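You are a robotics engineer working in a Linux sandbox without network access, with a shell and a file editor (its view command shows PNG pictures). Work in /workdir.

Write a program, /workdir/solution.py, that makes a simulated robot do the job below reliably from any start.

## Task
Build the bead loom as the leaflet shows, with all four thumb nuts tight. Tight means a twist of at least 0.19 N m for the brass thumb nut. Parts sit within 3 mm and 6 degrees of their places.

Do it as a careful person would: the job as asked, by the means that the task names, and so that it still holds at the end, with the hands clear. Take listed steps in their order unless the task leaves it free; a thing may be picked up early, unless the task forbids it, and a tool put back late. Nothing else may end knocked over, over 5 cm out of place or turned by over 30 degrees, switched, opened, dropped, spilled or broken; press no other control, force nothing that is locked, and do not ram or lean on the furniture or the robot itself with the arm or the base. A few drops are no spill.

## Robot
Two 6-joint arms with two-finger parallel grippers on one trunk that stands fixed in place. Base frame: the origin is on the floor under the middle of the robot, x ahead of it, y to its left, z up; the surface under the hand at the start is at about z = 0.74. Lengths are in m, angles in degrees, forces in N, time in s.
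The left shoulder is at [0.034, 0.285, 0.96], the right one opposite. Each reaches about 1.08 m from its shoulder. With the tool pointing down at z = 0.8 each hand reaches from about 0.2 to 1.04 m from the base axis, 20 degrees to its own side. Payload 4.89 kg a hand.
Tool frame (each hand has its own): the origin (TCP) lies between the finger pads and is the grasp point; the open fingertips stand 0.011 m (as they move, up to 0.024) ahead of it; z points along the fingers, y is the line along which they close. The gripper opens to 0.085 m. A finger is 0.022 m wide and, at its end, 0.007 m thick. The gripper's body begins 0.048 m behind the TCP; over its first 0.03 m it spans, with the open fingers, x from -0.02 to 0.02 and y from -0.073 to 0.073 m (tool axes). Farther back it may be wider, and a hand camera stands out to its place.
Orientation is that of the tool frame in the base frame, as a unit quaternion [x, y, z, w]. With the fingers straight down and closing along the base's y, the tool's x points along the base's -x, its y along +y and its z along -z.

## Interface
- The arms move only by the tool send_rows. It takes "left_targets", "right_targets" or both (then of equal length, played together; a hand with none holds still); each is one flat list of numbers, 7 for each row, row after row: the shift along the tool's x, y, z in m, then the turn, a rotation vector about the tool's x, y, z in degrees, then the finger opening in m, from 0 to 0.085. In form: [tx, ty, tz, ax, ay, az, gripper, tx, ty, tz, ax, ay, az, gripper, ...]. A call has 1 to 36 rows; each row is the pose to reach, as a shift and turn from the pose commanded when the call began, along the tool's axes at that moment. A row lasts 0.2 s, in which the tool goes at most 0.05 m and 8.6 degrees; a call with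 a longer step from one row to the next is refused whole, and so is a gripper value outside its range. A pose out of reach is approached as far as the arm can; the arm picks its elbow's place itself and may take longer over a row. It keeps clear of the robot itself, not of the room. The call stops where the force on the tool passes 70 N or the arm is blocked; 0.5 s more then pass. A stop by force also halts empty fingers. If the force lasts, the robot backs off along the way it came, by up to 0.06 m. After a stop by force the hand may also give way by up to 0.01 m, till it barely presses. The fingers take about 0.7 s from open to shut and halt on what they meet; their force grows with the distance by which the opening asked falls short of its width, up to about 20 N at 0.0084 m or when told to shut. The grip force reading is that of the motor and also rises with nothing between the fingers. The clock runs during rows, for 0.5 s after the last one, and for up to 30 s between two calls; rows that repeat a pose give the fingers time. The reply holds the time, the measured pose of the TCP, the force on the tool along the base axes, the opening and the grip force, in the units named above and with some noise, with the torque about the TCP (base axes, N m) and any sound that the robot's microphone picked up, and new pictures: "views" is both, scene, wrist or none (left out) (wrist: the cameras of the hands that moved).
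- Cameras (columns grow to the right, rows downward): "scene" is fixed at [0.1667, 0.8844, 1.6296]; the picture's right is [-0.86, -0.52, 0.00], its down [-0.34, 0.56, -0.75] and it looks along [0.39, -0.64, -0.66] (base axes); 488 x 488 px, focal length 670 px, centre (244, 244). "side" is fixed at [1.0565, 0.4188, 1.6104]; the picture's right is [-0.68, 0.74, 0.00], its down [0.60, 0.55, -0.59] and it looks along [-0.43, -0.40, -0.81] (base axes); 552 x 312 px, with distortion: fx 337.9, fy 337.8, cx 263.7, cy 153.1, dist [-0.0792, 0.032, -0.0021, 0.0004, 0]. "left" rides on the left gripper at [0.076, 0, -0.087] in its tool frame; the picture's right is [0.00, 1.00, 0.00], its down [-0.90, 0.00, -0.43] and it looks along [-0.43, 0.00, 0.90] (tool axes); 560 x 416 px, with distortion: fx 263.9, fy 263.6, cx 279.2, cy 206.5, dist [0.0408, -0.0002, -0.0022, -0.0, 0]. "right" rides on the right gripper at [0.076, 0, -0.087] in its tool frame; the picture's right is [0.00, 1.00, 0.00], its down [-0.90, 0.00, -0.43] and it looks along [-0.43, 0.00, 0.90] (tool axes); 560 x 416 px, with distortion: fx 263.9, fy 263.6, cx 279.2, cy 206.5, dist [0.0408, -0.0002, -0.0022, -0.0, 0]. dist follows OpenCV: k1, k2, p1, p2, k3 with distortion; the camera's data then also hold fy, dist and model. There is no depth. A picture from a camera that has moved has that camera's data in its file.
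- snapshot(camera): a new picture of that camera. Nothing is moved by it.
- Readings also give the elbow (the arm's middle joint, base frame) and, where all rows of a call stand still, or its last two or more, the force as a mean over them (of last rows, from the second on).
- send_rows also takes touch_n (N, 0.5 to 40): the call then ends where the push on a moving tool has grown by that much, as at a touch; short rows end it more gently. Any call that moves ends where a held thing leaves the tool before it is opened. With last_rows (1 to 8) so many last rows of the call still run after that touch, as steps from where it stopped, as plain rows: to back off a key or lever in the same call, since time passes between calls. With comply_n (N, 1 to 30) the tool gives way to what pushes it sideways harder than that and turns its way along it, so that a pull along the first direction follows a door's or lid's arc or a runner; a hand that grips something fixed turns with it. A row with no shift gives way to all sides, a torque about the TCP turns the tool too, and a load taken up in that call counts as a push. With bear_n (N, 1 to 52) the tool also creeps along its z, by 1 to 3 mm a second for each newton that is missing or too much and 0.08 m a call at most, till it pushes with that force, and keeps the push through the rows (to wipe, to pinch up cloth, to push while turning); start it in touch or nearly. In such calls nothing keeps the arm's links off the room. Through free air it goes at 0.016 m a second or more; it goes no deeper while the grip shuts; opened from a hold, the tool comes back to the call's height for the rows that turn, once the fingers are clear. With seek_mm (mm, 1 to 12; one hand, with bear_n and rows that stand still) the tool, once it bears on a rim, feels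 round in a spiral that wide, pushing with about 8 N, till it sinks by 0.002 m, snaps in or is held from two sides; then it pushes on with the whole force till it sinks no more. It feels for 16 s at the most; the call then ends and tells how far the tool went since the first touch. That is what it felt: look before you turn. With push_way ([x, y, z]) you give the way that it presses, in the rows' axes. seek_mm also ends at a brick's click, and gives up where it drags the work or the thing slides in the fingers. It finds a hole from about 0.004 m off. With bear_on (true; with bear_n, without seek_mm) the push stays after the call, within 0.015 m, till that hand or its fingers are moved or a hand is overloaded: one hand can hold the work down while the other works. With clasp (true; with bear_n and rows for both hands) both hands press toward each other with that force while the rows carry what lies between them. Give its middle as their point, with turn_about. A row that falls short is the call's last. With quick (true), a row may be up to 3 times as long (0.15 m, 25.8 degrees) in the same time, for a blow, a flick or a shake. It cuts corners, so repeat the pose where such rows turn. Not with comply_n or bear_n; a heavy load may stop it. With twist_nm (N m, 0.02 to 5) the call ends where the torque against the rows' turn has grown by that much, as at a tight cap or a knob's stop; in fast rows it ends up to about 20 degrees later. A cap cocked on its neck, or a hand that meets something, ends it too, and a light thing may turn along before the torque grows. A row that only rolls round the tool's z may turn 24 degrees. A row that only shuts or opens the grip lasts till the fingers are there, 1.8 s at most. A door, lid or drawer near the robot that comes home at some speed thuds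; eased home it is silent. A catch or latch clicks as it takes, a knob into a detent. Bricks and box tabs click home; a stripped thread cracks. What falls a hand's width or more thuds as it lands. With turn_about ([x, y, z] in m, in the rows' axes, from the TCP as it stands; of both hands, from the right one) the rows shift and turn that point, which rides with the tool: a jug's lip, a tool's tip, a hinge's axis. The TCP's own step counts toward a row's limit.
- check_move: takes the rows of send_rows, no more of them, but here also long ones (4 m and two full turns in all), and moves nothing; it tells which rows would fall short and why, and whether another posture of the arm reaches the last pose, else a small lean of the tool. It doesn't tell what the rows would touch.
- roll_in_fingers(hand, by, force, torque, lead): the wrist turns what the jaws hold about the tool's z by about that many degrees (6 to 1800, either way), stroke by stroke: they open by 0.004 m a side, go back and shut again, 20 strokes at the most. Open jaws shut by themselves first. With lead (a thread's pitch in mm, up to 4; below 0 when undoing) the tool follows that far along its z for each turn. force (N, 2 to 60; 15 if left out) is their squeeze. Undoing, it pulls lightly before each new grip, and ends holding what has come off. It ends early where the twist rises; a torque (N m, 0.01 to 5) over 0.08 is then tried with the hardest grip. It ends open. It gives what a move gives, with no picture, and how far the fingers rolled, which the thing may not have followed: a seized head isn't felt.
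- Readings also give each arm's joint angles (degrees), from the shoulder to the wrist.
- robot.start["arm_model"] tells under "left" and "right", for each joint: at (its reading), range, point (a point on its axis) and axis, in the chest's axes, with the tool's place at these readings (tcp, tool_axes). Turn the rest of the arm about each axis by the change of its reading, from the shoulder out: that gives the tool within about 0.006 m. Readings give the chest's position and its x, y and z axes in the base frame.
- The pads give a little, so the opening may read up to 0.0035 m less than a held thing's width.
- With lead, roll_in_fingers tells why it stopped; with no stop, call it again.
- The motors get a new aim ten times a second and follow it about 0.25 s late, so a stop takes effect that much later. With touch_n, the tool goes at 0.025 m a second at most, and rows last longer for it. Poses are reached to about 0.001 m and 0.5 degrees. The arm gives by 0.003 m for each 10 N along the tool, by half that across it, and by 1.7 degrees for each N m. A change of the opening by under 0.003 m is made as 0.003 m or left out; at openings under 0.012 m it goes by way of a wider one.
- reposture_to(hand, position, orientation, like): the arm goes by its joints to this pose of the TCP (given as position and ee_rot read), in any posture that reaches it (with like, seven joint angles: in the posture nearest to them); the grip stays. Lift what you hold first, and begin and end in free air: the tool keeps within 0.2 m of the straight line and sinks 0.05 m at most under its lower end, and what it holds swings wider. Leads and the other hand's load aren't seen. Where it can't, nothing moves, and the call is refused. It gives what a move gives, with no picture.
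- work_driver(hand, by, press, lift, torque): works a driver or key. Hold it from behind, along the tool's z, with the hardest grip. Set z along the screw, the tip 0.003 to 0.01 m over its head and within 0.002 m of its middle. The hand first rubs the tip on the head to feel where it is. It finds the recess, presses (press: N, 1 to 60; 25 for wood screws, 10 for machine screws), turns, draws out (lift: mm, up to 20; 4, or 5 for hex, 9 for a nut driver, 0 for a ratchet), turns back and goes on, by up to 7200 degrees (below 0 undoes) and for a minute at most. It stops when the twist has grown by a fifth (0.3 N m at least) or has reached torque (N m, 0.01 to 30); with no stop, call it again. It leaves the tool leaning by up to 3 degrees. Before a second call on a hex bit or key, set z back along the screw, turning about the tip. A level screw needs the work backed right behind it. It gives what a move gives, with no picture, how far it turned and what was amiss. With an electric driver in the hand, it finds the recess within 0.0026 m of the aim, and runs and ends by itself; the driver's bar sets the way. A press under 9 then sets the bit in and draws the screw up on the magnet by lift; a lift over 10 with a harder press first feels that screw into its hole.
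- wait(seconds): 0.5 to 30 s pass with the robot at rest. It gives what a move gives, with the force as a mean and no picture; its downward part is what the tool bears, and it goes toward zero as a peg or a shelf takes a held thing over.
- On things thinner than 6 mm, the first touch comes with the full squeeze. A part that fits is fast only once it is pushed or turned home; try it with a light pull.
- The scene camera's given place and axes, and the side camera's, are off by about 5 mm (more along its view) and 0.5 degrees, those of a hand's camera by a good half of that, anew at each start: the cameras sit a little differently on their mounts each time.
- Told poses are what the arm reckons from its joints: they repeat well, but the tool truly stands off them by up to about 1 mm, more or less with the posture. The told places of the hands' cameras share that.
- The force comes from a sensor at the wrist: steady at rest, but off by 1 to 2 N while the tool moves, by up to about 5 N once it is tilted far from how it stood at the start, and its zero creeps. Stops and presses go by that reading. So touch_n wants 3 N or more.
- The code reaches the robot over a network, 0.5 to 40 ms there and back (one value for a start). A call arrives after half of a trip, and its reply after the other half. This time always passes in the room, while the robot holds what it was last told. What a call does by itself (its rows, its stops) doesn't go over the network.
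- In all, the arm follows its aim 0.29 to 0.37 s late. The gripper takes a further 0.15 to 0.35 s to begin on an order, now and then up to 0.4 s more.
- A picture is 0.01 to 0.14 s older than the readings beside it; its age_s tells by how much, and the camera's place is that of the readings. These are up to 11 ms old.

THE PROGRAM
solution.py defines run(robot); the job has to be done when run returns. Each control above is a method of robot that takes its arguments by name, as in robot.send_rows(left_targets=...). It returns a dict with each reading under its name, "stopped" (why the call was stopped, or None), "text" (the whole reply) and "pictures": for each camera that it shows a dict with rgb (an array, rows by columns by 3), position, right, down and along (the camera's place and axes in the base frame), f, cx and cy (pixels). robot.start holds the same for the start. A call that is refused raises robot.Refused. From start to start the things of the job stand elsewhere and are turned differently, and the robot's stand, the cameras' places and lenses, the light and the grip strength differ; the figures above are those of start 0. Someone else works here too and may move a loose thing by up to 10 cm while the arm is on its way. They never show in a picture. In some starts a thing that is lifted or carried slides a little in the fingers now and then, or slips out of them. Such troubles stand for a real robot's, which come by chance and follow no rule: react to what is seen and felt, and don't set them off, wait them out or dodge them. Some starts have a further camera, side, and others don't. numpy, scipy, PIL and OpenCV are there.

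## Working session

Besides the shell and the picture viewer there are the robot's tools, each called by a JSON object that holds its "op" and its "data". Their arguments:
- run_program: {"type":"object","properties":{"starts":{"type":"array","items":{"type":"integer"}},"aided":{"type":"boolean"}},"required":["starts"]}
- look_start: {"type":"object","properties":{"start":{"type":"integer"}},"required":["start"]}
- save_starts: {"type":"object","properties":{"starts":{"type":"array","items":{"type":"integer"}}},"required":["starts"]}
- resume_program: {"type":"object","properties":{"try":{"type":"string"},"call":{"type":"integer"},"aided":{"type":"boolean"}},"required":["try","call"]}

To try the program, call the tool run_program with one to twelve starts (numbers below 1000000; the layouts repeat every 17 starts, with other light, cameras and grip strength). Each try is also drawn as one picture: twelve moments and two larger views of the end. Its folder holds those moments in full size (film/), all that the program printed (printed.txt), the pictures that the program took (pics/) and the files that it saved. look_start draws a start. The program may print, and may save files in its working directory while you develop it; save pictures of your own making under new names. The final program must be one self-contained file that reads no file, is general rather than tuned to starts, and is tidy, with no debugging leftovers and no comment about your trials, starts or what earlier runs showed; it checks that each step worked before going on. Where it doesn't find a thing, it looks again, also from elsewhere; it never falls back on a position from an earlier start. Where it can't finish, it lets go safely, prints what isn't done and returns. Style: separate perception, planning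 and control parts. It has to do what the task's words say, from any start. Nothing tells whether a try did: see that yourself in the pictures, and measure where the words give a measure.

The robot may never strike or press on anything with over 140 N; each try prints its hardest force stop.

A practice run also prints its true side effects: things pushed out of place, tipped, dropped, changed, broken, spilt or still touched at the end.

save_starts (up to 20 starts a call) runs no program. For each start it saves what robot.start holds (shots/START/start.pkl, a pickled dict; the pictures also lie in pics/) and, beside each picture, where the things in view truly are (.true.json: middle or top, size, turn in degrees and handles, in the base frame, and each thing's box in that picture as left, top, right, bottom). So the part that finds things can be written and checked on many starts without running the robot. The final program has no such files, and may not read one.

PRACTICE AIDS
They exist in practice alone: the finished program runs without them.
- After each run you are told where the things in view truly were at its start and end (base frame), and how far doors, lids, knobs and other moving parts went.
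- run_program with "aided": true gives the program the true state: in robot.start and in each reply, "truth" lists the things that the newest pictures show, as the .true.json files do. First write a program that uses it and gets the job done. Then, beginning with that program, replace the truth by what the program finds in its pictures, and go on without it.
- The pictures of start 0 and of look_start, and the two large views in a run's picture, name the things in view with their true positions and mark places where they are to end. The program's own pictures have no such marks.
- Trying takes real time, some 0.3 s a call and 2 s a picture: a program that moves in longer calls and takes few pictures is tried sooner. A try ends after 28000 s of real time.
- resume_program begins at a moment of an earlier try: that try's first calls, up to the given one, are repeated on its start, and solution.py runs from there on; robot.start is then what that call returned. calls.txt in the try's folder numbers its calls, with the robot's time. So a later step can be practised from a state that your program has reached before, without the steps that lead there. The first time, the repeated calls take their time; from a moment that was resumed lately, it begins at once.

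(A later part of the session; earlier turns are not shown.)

```bash
cd /workdir; cut -c1-170 runs/005_start16/printed.txt | awk 'NR<24 || (NR>38 && NR<58) || (NR>65 && NR<75) || (NR>83 && NR<102)'
```

```text
cut: runs/005_start16/printed.txt: No such file or directory
```

```bash
cd /workdir && ls -la . src dev tmp runs
```

```text
.:
total 80
drwxr-xr-x  9 agent agent  4096 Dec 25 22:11 .
drwxr-xr-x 22 root  root   4096 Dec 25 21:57 ..
drwxr-xr-x  2 agent agent  4096 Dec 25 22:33 dev
drwxr-xr-x  2 agent agent  4096 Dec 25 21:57 pics
drwxr-xr-x  8 agent agent  4096 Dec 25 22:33 runs
drwxr-xr-x 36 agent agent  4096 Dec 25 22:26 shots
-rw-r--r--  1 agent agent 38741 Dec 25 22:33 solution.py
drwxr-xr-x  2 agent agent  4096 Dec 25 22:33 src
drwxr-xr-x  3 agent agent  4096 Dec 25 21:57 start0
drwxr-xr-x  2 agent agent  4096 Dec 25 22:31 tmp

dev:
total 32
drwxr-xr-x 2 agent agent 4096 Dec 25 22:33 .
drwxr-xr-x 9 agent agent 4096 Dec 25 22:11 ..
-rw-r--r-- 1 agent agent  891 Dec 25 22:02 e1.py
-rw-r--r-- 1 agent agent 1752 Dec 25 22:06 e2.py
-rw-r--r-- 1 agent agent 1829 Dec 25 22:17 e3.py
-rw-r--r-- 1 agent agent 5172 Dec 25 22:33 e4.py
-rw-r--r-- 1 agent agent 1742 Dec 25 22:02 lib.py

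runs:
total 32
drwxr-xr-x 8 agent agent 4096 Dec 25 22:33 .
drwxr-xr-x 9 agent agent 4096 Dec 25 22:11 ..
drwxr-xr-x 4 agent agent 4096 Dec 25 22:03 002_start0
drwxr-xr-x 4 agent agent 4096 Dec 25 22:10 003_start0
drwxr-xr-x 4 agent agent 4096 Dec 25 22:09 003_start1
drwxr-xr-x 4 agent agent 4096 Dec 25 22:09 003_start11
drwxr-xr-x 4 agent agent 4096 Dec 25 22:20 004_start1
drwxr-xr-x 4 agent agent 4096 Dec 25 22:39 006_start16

src:
total 48
drwxr-xr-x 2 agent agent  4096 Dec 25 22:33 .
drwxr-xr-x 9 agent agent  4096 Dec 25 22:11 ..
-rw-r--r-- 1 agent agent  4265 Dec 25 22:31 00_head.py
-rw-r--r-- 1 agent agent 11968 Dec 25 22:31 10_shapes.py
-rw-r--r-- 1 agent agent 14044 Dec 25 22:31 20_view.py
-rw-r--r-- 1 agent agent  3292 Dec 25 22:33 50_arm.py

tmp:
total 1508
drwxr-xr-x 2 agent agent    4096 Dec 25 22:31 .
drwxr-xr-x 9 agent agent    4096 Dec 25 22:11 ..
-rw-r--r-- 1 agent agent  334405 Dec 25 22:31 a.png
-rw-r--r-- 1 agent agent 1133217 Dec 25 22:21 b.png
-rw-r--r-- 1 agent agent     992 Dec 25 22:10 ba.py
-rw-r--r-- 1 agent agent    1134 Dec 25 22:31 common.py
-rw-r--r-- 1 agent agent    2987 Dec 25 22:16 dims.py
-rw-r--r-- 1 agent agent    4523 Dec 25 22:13 edges.py
-rw-r--r-- 1 agent agent    1381 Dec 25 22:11 geo.py
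-rw-r--r-- 1 agent agent     631 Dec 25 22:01 mont.py
-rw-r--r-- 1 agent agent    1129 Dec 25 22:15 mounts.pkl
-rw-r--r-- 1 agent agent     352 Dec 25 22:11 t1.py
-rw-r--r-- 1 agent agent    2585 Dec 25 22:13 t2.py
-rw-r--r-- 1 agent agent    1368 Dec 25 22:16 t3.py
-rw-r--r-- 1 agent agent     743 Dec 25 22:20 t4.py
-rw-r--r-- 1 agent agent    1887 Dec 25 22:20 t5.py
-rw-r--r-- 1 agent agent    2118 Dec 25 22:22 t6.py
-rw-r--r-- 1 agent agent    2500 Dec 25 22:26 t7.py
-rw-r--r-- 1 agent agent    1446 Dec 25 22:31 t8.py
```

```bash
cd /workdir && cat src/00_head.py src/10_shapes.py
```

```text
"""Builds the bead loom: cheeks, dish, spring bars, rollers, keepers and four tight thumb nuts.

Lengths are in millimetres and angles in degrees, except at the robot's own interface.
A pose is a 4 x 4 matrix that takes points from a thing's own frame to the base frame.
"""
import functools
import itertools
import math

import cv2
import numpy as np
from scipy import ndimage
from scipy.spatial import cKDTree
from scipy.spatial.transform import Rotation

X, Y, Z = np.eye(3)


# ============================================================================ geometry

def pose(position=(0, 0, 0), rotation=None):
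    matrix = np.eye(4)
    matrix[:3, 3] = position
    if rotation is not None:
        matrix[:3, :3] = rotation
    return matrix


def turn(axis, degrees):
    return Rotation.from_rotvec(np.asarray(axis, float) * math.radians(degrees)).as_matrix()


def inverse(matrix):
    return pose(-matrix[:3, :3].T @ matrix[:3, 3], matrix[:3, :3].T)


def place(matrix, points):
    return np.asarray(points, float) @ matrix[:3, :3].T + matrix[:3, 3]


def unit(vectors):
    vectors = np.asarray(vectors, float)
    return vectors / np.maximum(np.linalg.norm(vectors, axis=-1, keepdims=True), 1e-12)


def heading(vector):
    return math.degrees(math.atan2(vector[1], vector[0]))


def wrap(degrees, period=360.0):
    return (degrees + period / 2) % period - period / 2


def angle_between(a, b):
    return math.degrees(math.acos(np.clip(np.dot(unit(a), unit(b)), -1, 1)))


def twist_pose(twist):
    """The small motion that six numbers give: a shift, then a rotation vector in radians."""
    return pose(twist[:3], Rotation.from_rotvec(twist[3:]).as_matrix())


def pose_twist(matrix):
    return np.r_[matrix[:3, 3], Rotation.from_matrix(matrix[:3, :3]).as_rotvec()]


def shifted(matrix, shift):
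    return pose(shift) @ matrix


def lifted(matrix, height):
    return shifted(matrix, height * Z)


def align(a, b):
    """The least rotation that takes direction a to direction b."""
    axis = np.cross(unit(a), unit(b))
    if np.linalg.norm(axis) < 1e-9:
        axis = np.cross(a, X if abs(unit(a)[0]) < 0.9 else Y)
    return turn(unit(axis), angle_between(a, b))


class Box:
    def __init__(self, low, high):
        self.low, self.high = np.minimum(low, high).astype(float), np.maximum(low, high).astype(float)

    def span(self, eye, rays):
        """Where eye + t * ray enters and leaves the solid."""
        rays = np.where(np.abs(rays) < 1e-9, 1e-9, rays)
        a, b = (self.low - eye) / rays, (self.high - eye) / rays
        return np.minimum(a, b).max(1), np.maximum(a, b).min(1)

    def distance(self, points):
        """Distance to the solid; below zero inside it."""
        out = np.maximum(self.low - points, points - self.high)
        return np.linalg.norm(np.maximum(out, 0), axis=1) + np.minimum(out.max(1), 0)

    def corners(self):
        return np.array(list(itertools.product(*zip(self.low, self.high))))


class Cylinder:
    """A round solid along z."""

    def __init__(self, radius, low, high, at=(0, 0)):
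        self.radius, self.low, self.high, self.at = radius, low, high, np.array(at, float)

    def span(self, eye, rays):
        flat, start = rays[:, :2], eye[:2] - self.at
        a, b = np.maximum((flat ** 2).sum(1), 1e-12), flat @ start
        root = b * b - a * (start @ start - self.radius ** 2)
        half = np.sqrt(np.maximum(root, 0))
        rise = np.where(np.abs(rays[:, 2]) < 1e-9, 1e-9, rays[:, 2])
        c, d = (self.low - eye[2]) / rise, (self.high - eye[2]) / rise
        enter = np.maximum((-b - half) / a, np.minimum(c, d))
        leave = np.minimum((-b + half) / a, np.maximum(c, d))
        return np.where(root > 0, enter, np.inf), leave

    def distance(self, points):
        out = np.c_[np.linalg.norm(points[:, :2] - self.at, axis=1) - self.radius,
                    np.maximum(self.low - points[:, 2], points[:, 2] - self.high)]
        return np.linalg.norm(np.maximum(out, 0), axis=1) + np.minimum(out.max(1), 0)

    def corners(self):
        rim = np.linspace(0, 2 * np.pi, 16, endpoint=False)
        ring = self.at + self.radius * np.c_[np.cos(rim), np.sin(rim)]
        return np.vstack([np.c_[ring, np.full(16, z)] for z in (self.low, self.high)])


# ============================================================================ the things and their shapes
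# An edge sample is a row: point, tangent, the normals of the two faces that meet there, and
# a flag for the rim of a hollow, which is darker inside than outside.

def straight_edge(start, end, normal, other_normal, step, hollow=False):
    start, end = np.asarray(start, float), np.asarray(end, float)
    length = np.linalg.norm(end - start)
    count = max(1, round((length - 2) / step))
    along = 1 + (np.arange(count) + 0.5) / count * (length - 2)
    rest = np.r_[unit(end - start), unit(normal), unit(other_normal), hollow]
    return np.c_[start + along[:, None] * rest[:3], np.tile(rest, (count, 1))]


def ring_edge(radius, z, normal, other_normal, count, hollow=False):
    """A circle round z; each normal is given as (outward, up)."""
    angle = (np.arange(count) + 0.5) * 2 * np.pi / count
    out = np.c_[np.cos(angle), np.sin(angle), np.zeros(count)]
    normals = [unit(n[0] * out + n[1] * Z) for n in (normal, other_normal)]
    return np.c_[radius * out + z * Z, np.cross(Z, out), normals[0], normals[1], np.full(count, hollow)]


def frame_edges(half_x, half_y, z, normal, other_normal, step, at=(0, 0), corner=0.0, hollow=False):
    """A level rectangle without its corners; each normal is given as (outward, up)."""
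    middle, edges = np.array([at[0], at[1], z], float), []
    for out, along, far, long in ((X, Y, half_x, half_y), (Y, X, half_y, half_x)):
        for side in (out, -out):
            normals = [n[0] * side + n[1] * Z for n in (normal, other_normal)]
            ends = [middle + far * side + sign * (long - corner) * along for sign in (-1, 1)]
            edges.append(straight_edge(*ends, *normals, step, hollow))
    return np.vstack(edges)


def upright_edges(half_x, half_y, low, high, step, at=(0, 0)):
    return np.vstack([straight_edge((at[0] + a * half_x, at[1] + b * half_y, low),
                                    (at[0] + a * half_x, at[1] + b * half_y, high), a * X, b * Y, step)
                      for a, b in itertools.product((-1, 1), repeat=2)])


def turned_edges(profile, count):
    """The circles of a turned part whose (radius, z) outline runs from its foot to its top."""
    steps = np.diff(profile, axis=0)
    normals = [(0, -1)] + [(dz, -dr) for dr, dz in steps] + [(0, 1)]
    return np.vstack([ring_edge(*point, below, above, count)
                      for point, below, above in zip(profile, normals, normals[1:])])


def flank_edges(cylinder, eye, step=3.0):
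    """The two lines that bound a cylinder as seen from a point."""
    toward = np.r_[eye[:2] - cylinder.at, 0]
    spread = math.degrees(math.acos(min(1.0, cylinder.radius / max(np.linalg.norm(toward), 1e-6))))
    edges = []
    for side in (-1, 1):
        out = turn(Z, side * spread) @ unit(toward)
        foot = np.r_[cylinder.at, 0] + cylinder.radius * out
        facing = np.cross(out, Z) * side
        edges.append(straight_edge(foot + cylinder.low * Z, foot + cylinder.high * Z,
                                   out + facing, out - facing, step))
    return np.vstack(edges)


class Shape:
    """What a kind of thing looks like: solids that hide and block, and edges that show."""

    def __init__(self, name, solids, edges=(), flanks=()):
        self.name, self.solids, self.flanks = name, solids, flanks
        self.fixed_edges = np.vstack(edges) if len(edges) else np.zeros((0, 13))
        self.corners = np.vstack([solid.corners() for solid in solids])
        self.radius = np.linalg.norm(self.corners, axis=1).max()

    def edges(self, eye):
        return np.vstack([self.fixed_edges] + [flank_edges(flank, eye) for flank in self.flanks])

    def distance(self, points):
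        return np.min([solid.distance(points) for solid in self.solids], axis=0)

    def filling(self, step):
        """Points spread evenly through the solids."""
        axes = [np.linspace(low + 1, high - 1, max(2, round((high - low) / step)))
                for low, high in zip(self.corners.min(0), self.corners.max(0))]
        points = np.stack(np.meshgrid(*axes), -1).reshape(-1, 3)
        return points[self.distance(points) < 0]


class Thing:
    def __init__(self, shape, where):
        self.shape, self.pose = shape, where

    @property
    def position(self):
        return self.pose[:3, 3]

    def distance(self, points):
        return self.shape.distance(place(inverse(self.pose), points))


UP, DOWN, OUT, IN = (0, 1), (0, -1), (1, 0), (-1, 0)

BASE_TOP, POCKET_FLOOR, RECESS_FLOOR, STUD_TOP = 22.0, 16.0, 18.0, 86.0
STUDS = [(x, y) for x in (-105.0, 105.0) for y in (-40.0, 40.0)]
NOTCH_OFFSET, NOTCH_DEPTH, AXLE_RADIUS = 19.0, 12.0, 3.0
TRAY_FLOOR, TRAY_RIM = 6.0, 12.0


def base_shape():
    edges = [frame_edges(150, 60, BASE_TOP, UP, OUT, 6),
             frame_edges(36, 26, BASE_TOP, UP, IN, 4, hollow=True)]
    edges += [frame_edges(32.6, 7.6, BASE_TOP, UP, IN, 3.5, at=stud, hollow=True) for stud in STUDS]
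    solids = [Box((-150, -60, 0), (150, 60, BASE_TOP))] + [Cylinder(3, BASE_TOP, STUD_TOP, at) for at in STUDS]
    return Shape('loom base', solids, edges, [Cylinder(3, STUD_TOP - 14, STUD_TOP - 2, at) for at in STUDS])


def cheek_shape():
    floor, inner, outer = 23 - NOTCH_DEPTH, NOTCH_OFFSET - 3.4, NOTCH_OFFSET + 3.4
    edges = [frame_edges(30.5, 5.5, -23, DOWN, (1, -1), 3), frame_edges(32, 7, -21.5, (1, -1), OUT, 3),
             upright_edges(32, 7, -21.5, 22.4, 3)]
    edges += [ring_edge(3.3, 23 * up, (0, up), IN, 14, hollow=True) for up in (-1, 1)]
    for a, b in itertools.product((-1, 1), repeat=2):
        for start, end in ((0, inner - 1.5), (outer + 1.5, 32)):
            edges.append(straight_edge((a * start, b * 7, 22.4), (a * end, b * 7, 22.4), b * Y, b * Y + Z, 2.5))
            edges.append(straight_edge((a * start, b * 6.4, 23), (a * end, b * 6.4, 23), Z, b * Y + Z, 2.5))
        edges.append(straight_edge((a * inner, b * 7, floor), (a * outer, b * 7, floor), Z, b * Y, 2.5))
        wall, facing = a * (NOTCH_OFFSET + b * 3.4), -a * b * X
        edges += [straight_edge((wall, y, floor), (wall, y, 21.5), facing, y * Y, 2.5) for y in (-7, 7)]
        edges.append(straight_edge((wall, -6.4, 21.5), (wall, 6.4, 21.5), facing, facing + Z, 2.5))
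        lip = wall + a * b * 1.5
        edges.append(straight_edge((lip, -6.4, 23), (lip, 6.4, 23), Z, facing + Z, 2.5))
    for a in (-1, 1):
        edges.append(straight_edge((a * 32, -6.4, 22.4), (a * 32, 6.4, 22.4), a * X, a * X + Z, 2.5))
        edges.append(straight_edge((a * 31.4, -6.4, 23), (a * 31.4, 6.4, 23), Z, a * X + Z, 2.5))
    solids = [Box((-32, -7, -23), (32, 7, floor)), Box((-inner, -7, floor), (inner, 7, 23))]
    solids += [Box((a * outer, -7, floor), (a * 32, 7, 23)) for a in (-1, 1)]
    return Shape('cheek', solids, edges)


def keeper_shape():
    edges = [frame_edges(32, 7, -2.5, DOWN, OUT, 2.5), upright_edges(32, 7, -2.5, 5.5, 2.5)]
    edges += [ring_edge(3.3, z, (0, np.sign(z)), IN, 14, hollow=True) for z in (-2.5, 7.5)]
    solids = [Box((-32, -7, -2.5), (32, 7, 7.5))]
    for a in (-1, 1):
        edges.append(straight_edge((-32, a * 7, 5.5), (32, a * 7, 5.5), a * Y, a * Y + Z, 2.5))
        edges.append(straight_edge((-32, a * 5, 7.5), (32, a * 5, 7.5), Z, a * Y + Z, 2.5))
        edges.append(straight_edge((a * 32, -5, 7.5), (a * 32, 5, 7.5), Z, a * X, 2.0))
        edges.append(frame_edges(2.4, 6.5, -7.5, DOWN, OUT, 2.5, at=(a * NOTCH_OFFSET, 0)))
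        edges.append(upright_edges(3, 6.8, -6.5, -2.5, 2.5, at=(a * NOTCH_OFFSET, 0)))
        solids.append(Box((a * NOTCH_OFFSET - 3, -6.8, -7.5), (a * NOTCH_OFFSET + 3, 6.8, -2.5)))
    return Shape('keeper', solids, edges)


def nut_shape():
    edges = [turned_edges([(11.4, -3), (12.2, -2.2), (12.2, 6.2), (11.4, 7)], 30),
             ring_edge(6.0, -7, DOWN, OUT, 14)]
    edges += [ring_edge(3.55, 7 * up, (0, up), IN, 14, hollow=True) for up in (-1, 1)]
    return Shape('nut', [Cylinder(12.2, -3, 7), Cylinder(6.0, -7, -3)], edges, [Cylinder(12.2, -2.5, 6.5)])


def bar_shape(name, radius, bevel):
    body = turned_edges([(radius - bevel, -32), (radius, bevel - 32), (radius, 32 - bevel), (radius - bevel, 32)],
                        round(2.2 * radius))
    tips = [ring_edge(2.7, 52 * end, (0, end), OUT, 10) for end in (-1, 1)]
    flanks = [Cylinder(radius, -29, 29), Cylinder(2.8, 33, 51), Cylinder(2.8, -51, -33)]
    return Shape(name, [Cylinder(radius, -32, 32), Cylinder(AXLE_RADIUS, -52, 52)], [body] + tips, flanks)


def dish_shape():
    edges = [frame_edges(35, 25, 9, UP, OUT, 3, corner=5), frame_edges(32, 22, 9, UP, IN, 3, corner=3),
             frame_edges(35, 25, -7.5, OUT, (1, -1), 3, corner=5),
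             frame_edges(33.5, 23.5, -9, DOWN, (1, -1), 3, corner=5)]
    solids = [Box((-35, -25, -9), (35, 25, -6))]
    for a in (-1, 1):
        solids += [Box((a * 32, -25, -9), (a * 35, 25, 9)), Box((-35, a * 22, -9), (35, a * 25, 9))]
    return Shape('dish', solids, edges)


def tray_shape(half_x, half_y, cradles=()):
    edges = [frame_edges(half_x - 0.5, half_y - 0.5, TRAY_RIM - 0.8, UP, OUT, 6, corner=6),
             frame_edges(half_x - 3.7, half_y - 3.7, TRAY_RIM - 0.8, UP, IN, 6, corner=6, hollow=True)]
    solids = [Box((-half_x, -half_y, 0), (half_x, half_y, TRAY_FLOOR))]
    for a in (-1, 1):
        solids += [Box((a * (half_x - 4), -half_y, 0), (a * half_x, half_y, TRAY_RIM)),
                   Box((-half_x, a * (half_y - 4), 0), (half_x, a * half_y, TRAY_RIM))]
    for x, y in cradles:
        solids.append(Box((x - 4, y - 8.5, 0), (x + 4, y + 8.5, 19)))
        for a in (-1, 1):
            solids.append(Box((x - 4, y + a * 4.2, 19), (x + 4, y + a * 8.5, 25)))
            edges.append(frame_edges(4, 2.15, 25, UP, OUT, 3, at=(x, y + a * 6.35)))
    return Shape('tray', solids, edges)


BASE, CHEEK, KEEPER, NUT, DISH = base_shape(), cheek_shape(), keeper_shape(), nut_shape(), dish_shape()
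ROLLER, SPRING = bar_shape('roller', 11.0, 2.0), bar_shape('spring bar', 6.9, 1.9)
BARS = (ROLLER, SPRING)
TRAYS = (tray_shape(125, 95), tray_shape(125, 105, list(itertools.product((8, 92), (-66, -22, 22, 66)))))


# The hand, in its tool frame.

CAMERA_MOUNT = pose((76.3, -0.1, -86.65), turn(Y, -25.49) @ turn(Z, 90))
FULLY_OPEN = 85.0


def fingertip(opening):
    """How far the fingertips stand ahead of the TCP; they swing forward as they close."""
    link, lever = 58.8, 37.6
    return 10.7 + math.sqrt(link ** 2 - (lever - (FULLY_OPEN - opening) / 2) ** 2) - math.sqrt(link ** 2 - lever ** 2)


def hand_shape(opening):
    tip, gap = fingertip(opening), opening / 2
    solids = [Box((-20, -45, -140), (20, 45, -55))]
    for a in (-1, 1):
        solids += [Box((-11, a * gap, tip - 37.5), (11, a * (gap + 6.6), tip)),
                   Box((-8, a * (gap + 6.6), tip - 40), (8, a * (gap + 13.5), tip - 6)),
                   Box((-14, a * (gap + 0.5), tip - 60), (14, a * (gap + 24), tip - 37)),
                   Box((-20, a * (0.75 * gap + 1), tip - 110), (20, a * (gap + 48), tip - 48))]
    return Shape('hand', solids)


def pads_shape(opening):
    """The edges of the finger pads that the hand's own camera sees."""
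    tip, gap, edges = fingertip(opening), opening / 2, []
    for a in (-1, 1):
        edges += [straight_edge((-11, a * gap, tip - 30), (-11, a * gap, tip - 5), -X, -a * Y, 2),
                  straight_edge((-6, a * gap, tip), (6, a * gap, tip), Z, -a * Y, 2),
                  straight_edge((11, a * (gap + 6.55), tip - 36), (11, a * (gap + 6.55), tip - 5), X, a * Y, 2.5),
                  straight_edge((11, a * (gap + 1.45), tip - 36), (11, a * (gap + 1.45), tip - 5), X, X, 2.5),
                  straight_edge((11, a * (gap + 1), tip - 37.4), (11, a * (gap + 7), tip - 37.4), X, -Z, 1.2),
                  straight_edge((10.1, a * (gap + 0.3), tip - 2.1), (10.1, a * (gap + 6.6), tip - 2.1), X, Z, 1.0)]
    return Shape('pads', [Box((-1, -1, 100), (1, 1, 101))], edges)
```

```bash
cd /workdir && cat src/20_view.py src/50_arm.py
```

```text
# ============================================================================ perception: pictures

def ramp(values, zero, one):
    return np.clip((values - zero) / (one - zero), 0, 1)


def sample(image, pixels, border=0.0):
    """The image's values at pixel positions, of any array shape."""
    flat = np.asarray(pixels, np.float32).reshape(-1, 2)
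    grid = np.pad(flat, ((0, -len(flat) % 1000), (0, 0))).reshape(-1, 1000, 2)
    if not len(flat):
        return np.zeros(pixels.shape[:-1] + image.shape[2:], np.float32)
    values = cv2.remap(image, grid, None, cv2.INTER_LINEAR, borderValue=(border,) * 4)
    return values.reshape((-1,) + image.shape[2:])[:len(flat)].reshape(pixels.shape[:-1] + image.shape[2:])


class Camera:
    """What is learnt about a hand's camera: how it sits off its told place, and its colour cast."""

    def __init__(self):
        self.error = np.eye(4)
        self.cast = np.array([0.03, -0.31])


def told_camera_pose(picture):
    left, _, right = np.linalg.svd(np.c_[picture['right'], picture['down'], picture['along']])
    return pose(1000 * np.asarray(picture['position']), left @ right)


class View:
    """One picture of a hand's camera."""

    def __init__(self, picture, camera, opening):
        self.camera, self.opening = camera, opening
        self.told = told_camera_pose(picture)
        self.tool = self.told @ inverse(CAMERA_MOUNT)
        self.hand = Thing(hand_shape(opening), self.tool)
        self.focal = np.array([picture['f'], picture.get('fy', picture['f'])], float)
        self.centre = np.array([picture['cx'], picture['cy']], float)
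        self.distortion = np.asarray(picture.get('dist', np.zeros(5)), float)
        self.rgb = np.asarray(picture['rgb'])
        self.size = np.array(self.rgb.shape[1::-1])

    @property
    def pose(self):
        return self.told @ self.camera.error

    @property
    def eye(self):
        return self.pose[:3, 3]

    def project(self, points):
        """Pixel positions; points behind or far beside the camera land outside the picture."""
        local = place(inverse(self.pose), points)
        depth = np.maximum(local[..., 2], 1e-3)
        x, y = np.clip(local[..., 0] / depth, -3, 3), np.clip(local[..., 1] / depth, -3, 3)
        k1, k2, p1, p2, k3 = self.distortion
        r2 = x * x + y * y
        radial = 1 + r2 * (k1 + r2 * (k2 + r2 * k3))
        bent = np.stack([x * radial + 2 * p1 * x * y + p2 * (r2 + 2 * x * x),
                         y * radial + p1 * (r2 + 2 * y * y) + 2 * p2 * x * y], -1)
        return bent * self.focal + self.centre

    def inside(self, pixels, margin=5):
        return ((pixels > margin) & (pixels < self.size - 1 - margin)).all(-1)

    def smooth(self):
        return cv2.GaussianBlur(self.rgb.astype(np.float32), (0, 0), 0.7)

    def slopes(self):
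        return [cv2.Scharr(self.smooth, cv2.CV_32F, *way) / 32 for way in ((1, 0), (0, 1))]

    def clear(self):
        """1 where the picture shows the room, 0 where the hand is in the way."""
        mask = np.zeros(self.rgb.shape[:2], np.uint8)
        for solid in self.hand.shape.solids:
            cv2.fillConvexPoly(mask, self.outline(solid, self.tool), 1)
        return 1 - cv2.dilate(mask, np.ones((7, 7), np.uint8)).astype(np.float32)

    def outline(self, solid, where):
        return cv2.convexHull(np.round(self.project(place(where, solid.corners()))).astype(np.int32))

    def silhouette(self, thing):
        mask = np.zeros(self.rgb.shape[:2], np.uint8)
        for solid in thing.shape.solids:
            cv2.fillConvexPoly(mask, self.outline(solid, thing.pose), 1)
        return mask

    def tint(self):
        """Per pixel: log red over green, log blue over green, and log brightness against the room's."""
        red, green, blue = np.log(self.smooth + 4).transpose(2, 0, 1)
        return np.dstack([red - green, blue - green, green - np.median(green[self.clear > 0])])

    def material(self, name):
        """How much each pixel looks like a material, from 0 to 1."""
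        red, blue, light = (self.tint - np.r_[self.camera.cast, 0]).astype(np.float32).transpose(2, 0, 1)
        cool = blue + 0.6 * red
        return {
            'mat': lambda: ramp(red, -0.02, -0.09) * ramp(red, -0.36, -0.28) * ramp(cool, 0.14, 0.08),
            'pale wood': lambda: ramp(red, -0.02, 0.05) * ramp(cool, 0.11, 0.06) * ramp(cool, -0.25, -0.15)
            * ramp(red, 0.5, 0.4),
            'red wood': lambda: ramp(red, 0.37, 0.47) * ramp(cool, -0.1, 0.0) * ramp(blue, -0.03, -0.11),
            'dark wood': lambda: ramp(light, -0.4, -0.75) * ramp(cool, 0.08, 0.16) * ramp(red, 0.12, 0.22)
            * ramp(blue, -0.2, -0.1),
            'teal': lambda: ramp(red, -0.26, -0.36),
            'brass': lambda: ramp(cool, -0.12, -0.24),
            'steel': lambda: ramp(cool, 0.05, 0.15) * ramp(red, 0.26, 0.16) * ramp(red, -0.2, -0.1),
        }[name]()


def hidden(points, eye, things):
    """Which of the points the things hide from an eye; a point on a surface is not hidden by it."""
    covered = np.zeros(len(points), bool)
    if not len(points):
        return covered
    reach = np.linalg.norm(points - eye, axis=1)
    rays = (points - eye) / reach[:, None]
    for thing in things:
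        toward = thing.position - eye
        along = rays @ toward
        near = np.flatnonzero((toward @ toward - along ** 2 < thing.shape.radius ** 2)
                              & (along - thing.shape.radius < reach) & ~covered)
        if len(near):
            local_eye, local_rays = place(inverse(thing.pose), eye), rays[near] @ thing.pose[:3, :3]
            for solid in thing.shape.solids:
                enter, leave = solid.span(local_eye, local_rays)
                covered[near] |= (np.minimum(leave, reach[near]) - enter > 3.0) & (leave > 0) \
                    | (leave - enter > 0.3) & (leave > 0) & (enter < reach[near] - 8)
    return covered


def crowded(pixels, along, points, tangents, outer, gap=2.8):
    """Which samples lie too close to another edge in the picture to be told from it."""
    pairs = cKDTree(pixels).query_pairs(5.0, output_type='ndarray')
    i, j = np.vstack([pairs, pairs[:, ::-1]]).T
    apart = pixels[j] - pixels[i]
    across = np.abs(apart[:, 0] * along[i, 1] - apart[:, 1] * along[i, 0])
    other_edge = np.linalg.norm(np.cross(points[j] - points[i], tangents[i]), axis=1) > 0.75
    other_edge &= np.abs((tangents[i] * tangents[j]).sum(1)) > 0.97
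    clash = (across < gap) & (np.abs((along[i] * along[j]).sum(1)) > 0.8) & other_edge & (outer[j] | ~outer[i])
    return np.isin(np.arange(len(pixels)), i[clash])


class Edges:
    """The edge samples of a thing that a view should show, and where it does show them."""

    def __init__(self, thing, view, blockers):
        eye = place(inverse(thing.pose), view.eye)
        rows = thing.shape.edges(eye)
        sight = unit(eye - rows[:, :3])
        facing = np.c_[(sight * rows[:, 6:9]).sum(1), (sight * rows[:, 9:12]).sum(1)]
        points = place(thing.pose, rows[:, :3])
        keep = (facing.max(1) > 0.03) & (np.abs((sight * rows[:, 3:6]).sum(1)) < 0.93)
        keep &= view.inside(view.project(points))
        keep[keep] = ~hidden(points[keep], view.eye, [thing] + blockers)
        rows, points, outer = rows[keep], points[keep], facing[keep].min(1) < 0.03
        pixels = view.project(points)
        along = unit(view.project(points + 0.1 * rows[:, 3:6] @ thing.pose[:3, :3].T) - pixels)
        keep = ~crowded(pixels, along, rows[:, :3], rows[:, 3:6], outer) if len(rows) else np.zeros(0, bool)
        self.view, self.local, self.along = view, rows[keep, :3], along[keep]
        self.pixels, self.outer = pixels[keep], outer[keep]
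        self.normal = np.c_[-self.along[:, 1], self.along[:, 0]]
        inward = view.project(points[keep] + 0.1 * rows[keep, 9:12] @ thing.pose[:3, :3].T) - self.pixels
        self.darker = np.sign((inward * self.normal).sum(1)) * rows[keep, 12]

    def measure(self, reach):
        """Finds the likeliest step of colour across each sample, within a reach in pixels."""
        steps = np.arange(-reach - 0.5, reach + 0.6, 0.25)
        line = self.pixels[:, None] + steps[None, :, None] * self.normal[:, None]
        slope = sum(sample(image, line + side * self.along[:, None]) * self.normal[:, None, k:k + 1]
                    for side in (-1, 0, 1) for k, image in enumerate(self.view.slopes)) / 3
        strength = np.linalg.norm(slope, axis=2)
        strength *= np.where(self.darker[:, None] * slope.sum(2) > 0, 0.3, 1)
        strength = ndimage.gaussian_filter1d(strength, 1.6, axis=1)
        middle = strength[:, 1:-1]
        peaks = (middle > strength[:, :-2]) & (middle >= strength[:, 2:])
        score = peaks * middle * np.exp(-0.5 * (steps[1:-1] / (0.7 * reach)) ** 2)
        row, best = np.arange(len(score)), score.argmax(1) + 1
        before, peak, after = (strength[row, best + k] for k in (-1, 0, 1))
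        self.offset = steps[best] + 0.125 * (before - after) / np.minimum(before - 2 * peak + after, -1e-6)
        self.weight = ramp(peak, 3, 14) * peaks[row, best - 1]
        self.found = self.pixels + self.offset[:, None] * self.normal
        return self

    def misfit(self, where):
        """Residuals in pixels at a pose, the points, and how the residuals grow as the points move."""
        points = place(where, self.local)
        pixels = self.view.project(points)
        gradient = np.stack([((self.view.project(points + 0.01 * axis) - pixels) * self.normal).sum(1) / 0.01
                             for axis in (X, Y, Z)], 1)
        return ((pixels - self.found) * self.normal).sum(1), points, gradient

    def agreement(self):
        return self.weight * np.exp(-0.5 * (self.offset / 0.8) ** 2)


def motion_rows(points, gradient, frame):
    """How residuals grow as their points shift along and turn about the axes of a frame."""
    return np.c_[gradient @ frame[:3, :3], np.cross(points - frame[:3, 3], gradient) @ frame[:3, :3]]


def robust_weights(residual, weight, reach):
    return weight / (1 + (residual / max(0.45, reach / 4)) ** 2) / 0.6 ** 2


def looseness(shift, degrees):
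    """Spreads of a pose: along, then about, the axes of the frame that a fit is given."""
    return np.r_[np.broadcast_to(shift, 3), np.radians(np.broadcast_to(degrees, 3))]


LEVEL = looseness((10, 10, 1.0), (0.02, 0.02, 20))
FREE = looseness(10, 20)
BETWEEN_PADS = looseness((4, 0.2, 4), (0.2, 10, 0.3))


def fit(thing, views, others=(), spread=LEVEL, reaches=(5, 3, 2, 1.5), axes=None):
    """Moves a thing so that its edges lie on those of the views. Returns the share that do."""
    frame = pose(thing.position, axes)
    held, twist = inverse(frame) @ thing.pose, np.zeros(6)
    for reach in reaches:
        seen = [Edges(thing, view, [view.hand, *others]).measure(reach) for view in views]
        for _ in range(3):
            normal, pull = np.diag(spread ** -2.0), -twist / spread ** 2
            for edges in seen:
                residual, points, gradient = edges.misfit(thing.pose)
                rows = motion_rows(points, gradient, pose(thing.position, axes))
                weight = robust_weights(residual, edges.weight, reach)
                normal, pull = normal + rows.T @ (rows * weight[:, None]), pull - rows.T @ (residual * weight)
            twist = twist + np.linalg.solve(normal, pull)
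            thing.pose = frame @ twist_pose(twist) @ held
    return agreement(thing, views, others)


def agreement(thing, views, others=()):
    """The share of a thing's edges that the views show where they should be."""
    marks = np.concatenate([Edges(thing, view, [view.hand, *others]).measure(2).agreement() for view in views])
    return marks.sum() / max(len(marks), 20)


def calibrate(camera, views, base, reaches=(9, 6, 4, 3, 2, 1.5)):
    """Finds how a camera sits on its hand, from the finger pads and from the base in several views."""
    spread = np.r_[looseness((20, 20, 5), (0.05, 0.05, 10)), looseness(4, 0.5)]
    start, twist = base.pose, np.zeros(12)
    camera.error = np.eye(4)
    for reach in reaches:
        pads = [Thing(pads_shape(view.opening), view.tool) for view in views]
        seen = [(base, Edges(base, view, [view.hand]).measure(reach)) for view in views]
        seen += [(pad, Edges(pad, view, []).measure(1.5 * reach)) for pad, view in zip(pads, views)]
        for _ in range(3):
            normal, pull = np.diag(spread ** -2.0), -twist / spread ** 2
            for thing, edges in seen:
                residual, points, gradient = edges.misfit(thing.pose)
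                rows = np.c_[motion_rows(points, gradient, base.pose) * (thing is base),
                             -motion_rows(points, gradient, edges.view.pose)]
                weight = robust_weights(residual, edges.weight, reach) * (1 if thing is base else 0.5)
                normal, pull = normal + rows.T @ (rows * weight[:, None]), pull - rows.T @ (residual * weight)
            twist = twist + np.linalg.solve(normal, pull)
            base.pose, camera.error = start @ twist_pose(twist[:6]), twist_pose(twist[6:])
    return agreement(base, views)


def balance_colours(camera, views, base):
    """Takes the camera's colour cast from the base's wood and the mat round it."""
    along = np.linspace(-140, 140, 29)
    tints = []
    for across, z in (((-20, -10, 0, 10, 20), BASE_TOP), ((-90, -80, 80, 90), 0)):
        points = place(base.pose, [(x, y, z) for x in along for y in across])
        found = []
        for view in views:
            pixels = view.project(points)
            shown = (sample(view.clear, pixels) > 0.99) & ~hidden(points, view.eye, [base])
            found.append(sample(view.tint, pixels[shown])[:, :2])
        tints.append(np.median(np.vstack(found), axis=0))
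    wood, mat = tints
    camera.cast = (wood + mat) / 2 if wood[0] - mat[0] > 0.18 else wood - (0.16, -0.11)


# ============================================================================ control: one arm

ROW_SHIFT, ROW_TURN, ROWS_PER_CALL = 45.0, 8.0, 36


def between(start, end, share):
    twist = pose_twist(inverse(start) @ end)
    return start @ twist_pose(twist * share)


class Arm:
    """Moves one hand by poses in the base frame and keeps its latest readings."""

    def __init__(self, robot, side):
        self.robot, self.side, self.camera = robot, side, Camera()
        self.offset = np.zeros(3)
        self.asked_opening = FULLY_OPEN
        self.take_in(robot.start)

    def take_in(self, reply):
        told = pose(1000 * np.array(reply[self.side + '_position']),
                    Rotation.from_quat(reply[self.side + '_ee_rot']).as_matrix())
        self.opening = 1000 * reply[self.side + '_grip_width']
        self.force = np.array(reply[self.side + '_wrist_force'])
        self.stopped, self.reply = reply['stopped'], reply
        picture = (reply.get('pictures') or {}).get(self.side)
        self.view = None if picture is None else View(picture, self.camera, min(self.opening, FULLY_OPEN))
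        if self.view:
            self.offset = self.view.tool[:3, 3] - told[:3, 3]
        self.tool = self.view.tool if self.view else shifted(told, self.offset)

    def send(self, poses, opening=None, look=False, **options):
        if opening is not None:
            self.asked_opening = float(np.clip(opening, 0, FULLY_OPEN))
        rows = []
        for twist in (pose_twist(inverse(self.tool) @ goal) for goal in poses):
            rows += [*(twist[:3] / 1000).tolist(), *np.degrees(twist[3:]).tolist(), self.asked_opening / 1000]
        if look:
            options['views'] = 'wrist'
        self.take_in(self.robot.send_rows(**{self.side + '_targets': rows}, **options))

    def move(self, *goals, step=ROW_SHIFT, rest=0, look=False, **options):
        """Goes through the goals on straight lines. Returns False where something stopped it."""
        poses, last = [], self.tool
        for goal in goals:
            twist = pose_twist(inverse(last) @ goal)
            count = math.ceil(max(np.linalg.norm(twist[:3]) / step, math.degrees(np.linalg.norm(twist[3:])) / ROW_TURN, 1))
            poses += [between(last, goal, (k + 1) / count) for k in range(count)]
            last = goal
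        poses += [last] * rest
        if len(poses) <= ROWS_PER_CALL:
            self.send(poses, look=look, **options)
            return not self.stopped
        self.send(poses[:ROWS_PER_CALL], **options)
        return not self.stopped and self.move(*poses[ROWS_PER_CALL:], step=step * 1.05, look=look, **options)

    def error(self, goal):
        twist = pose_twist(inverse(self.tool) @ goal)
        return np.linalg.norm(twist[:3]), math.degrees(np.linalg.norm(twist[3:]))

    def settle(self, goal, shift=0.2, degrees=0.15):
        """Takes out what a move has left over, in free air."""
        for _ in range(3):
            off, turned = self.error(goal)
            if off < shift and turned < degrees:
                break
            self.move(goal, rest=1)

    def look(self):
        self.send([self.tool], look=True)
        return self.view

    def grip(self, opening, look=False):
        self.send([self.tool] * 3, opening, look=look)
```

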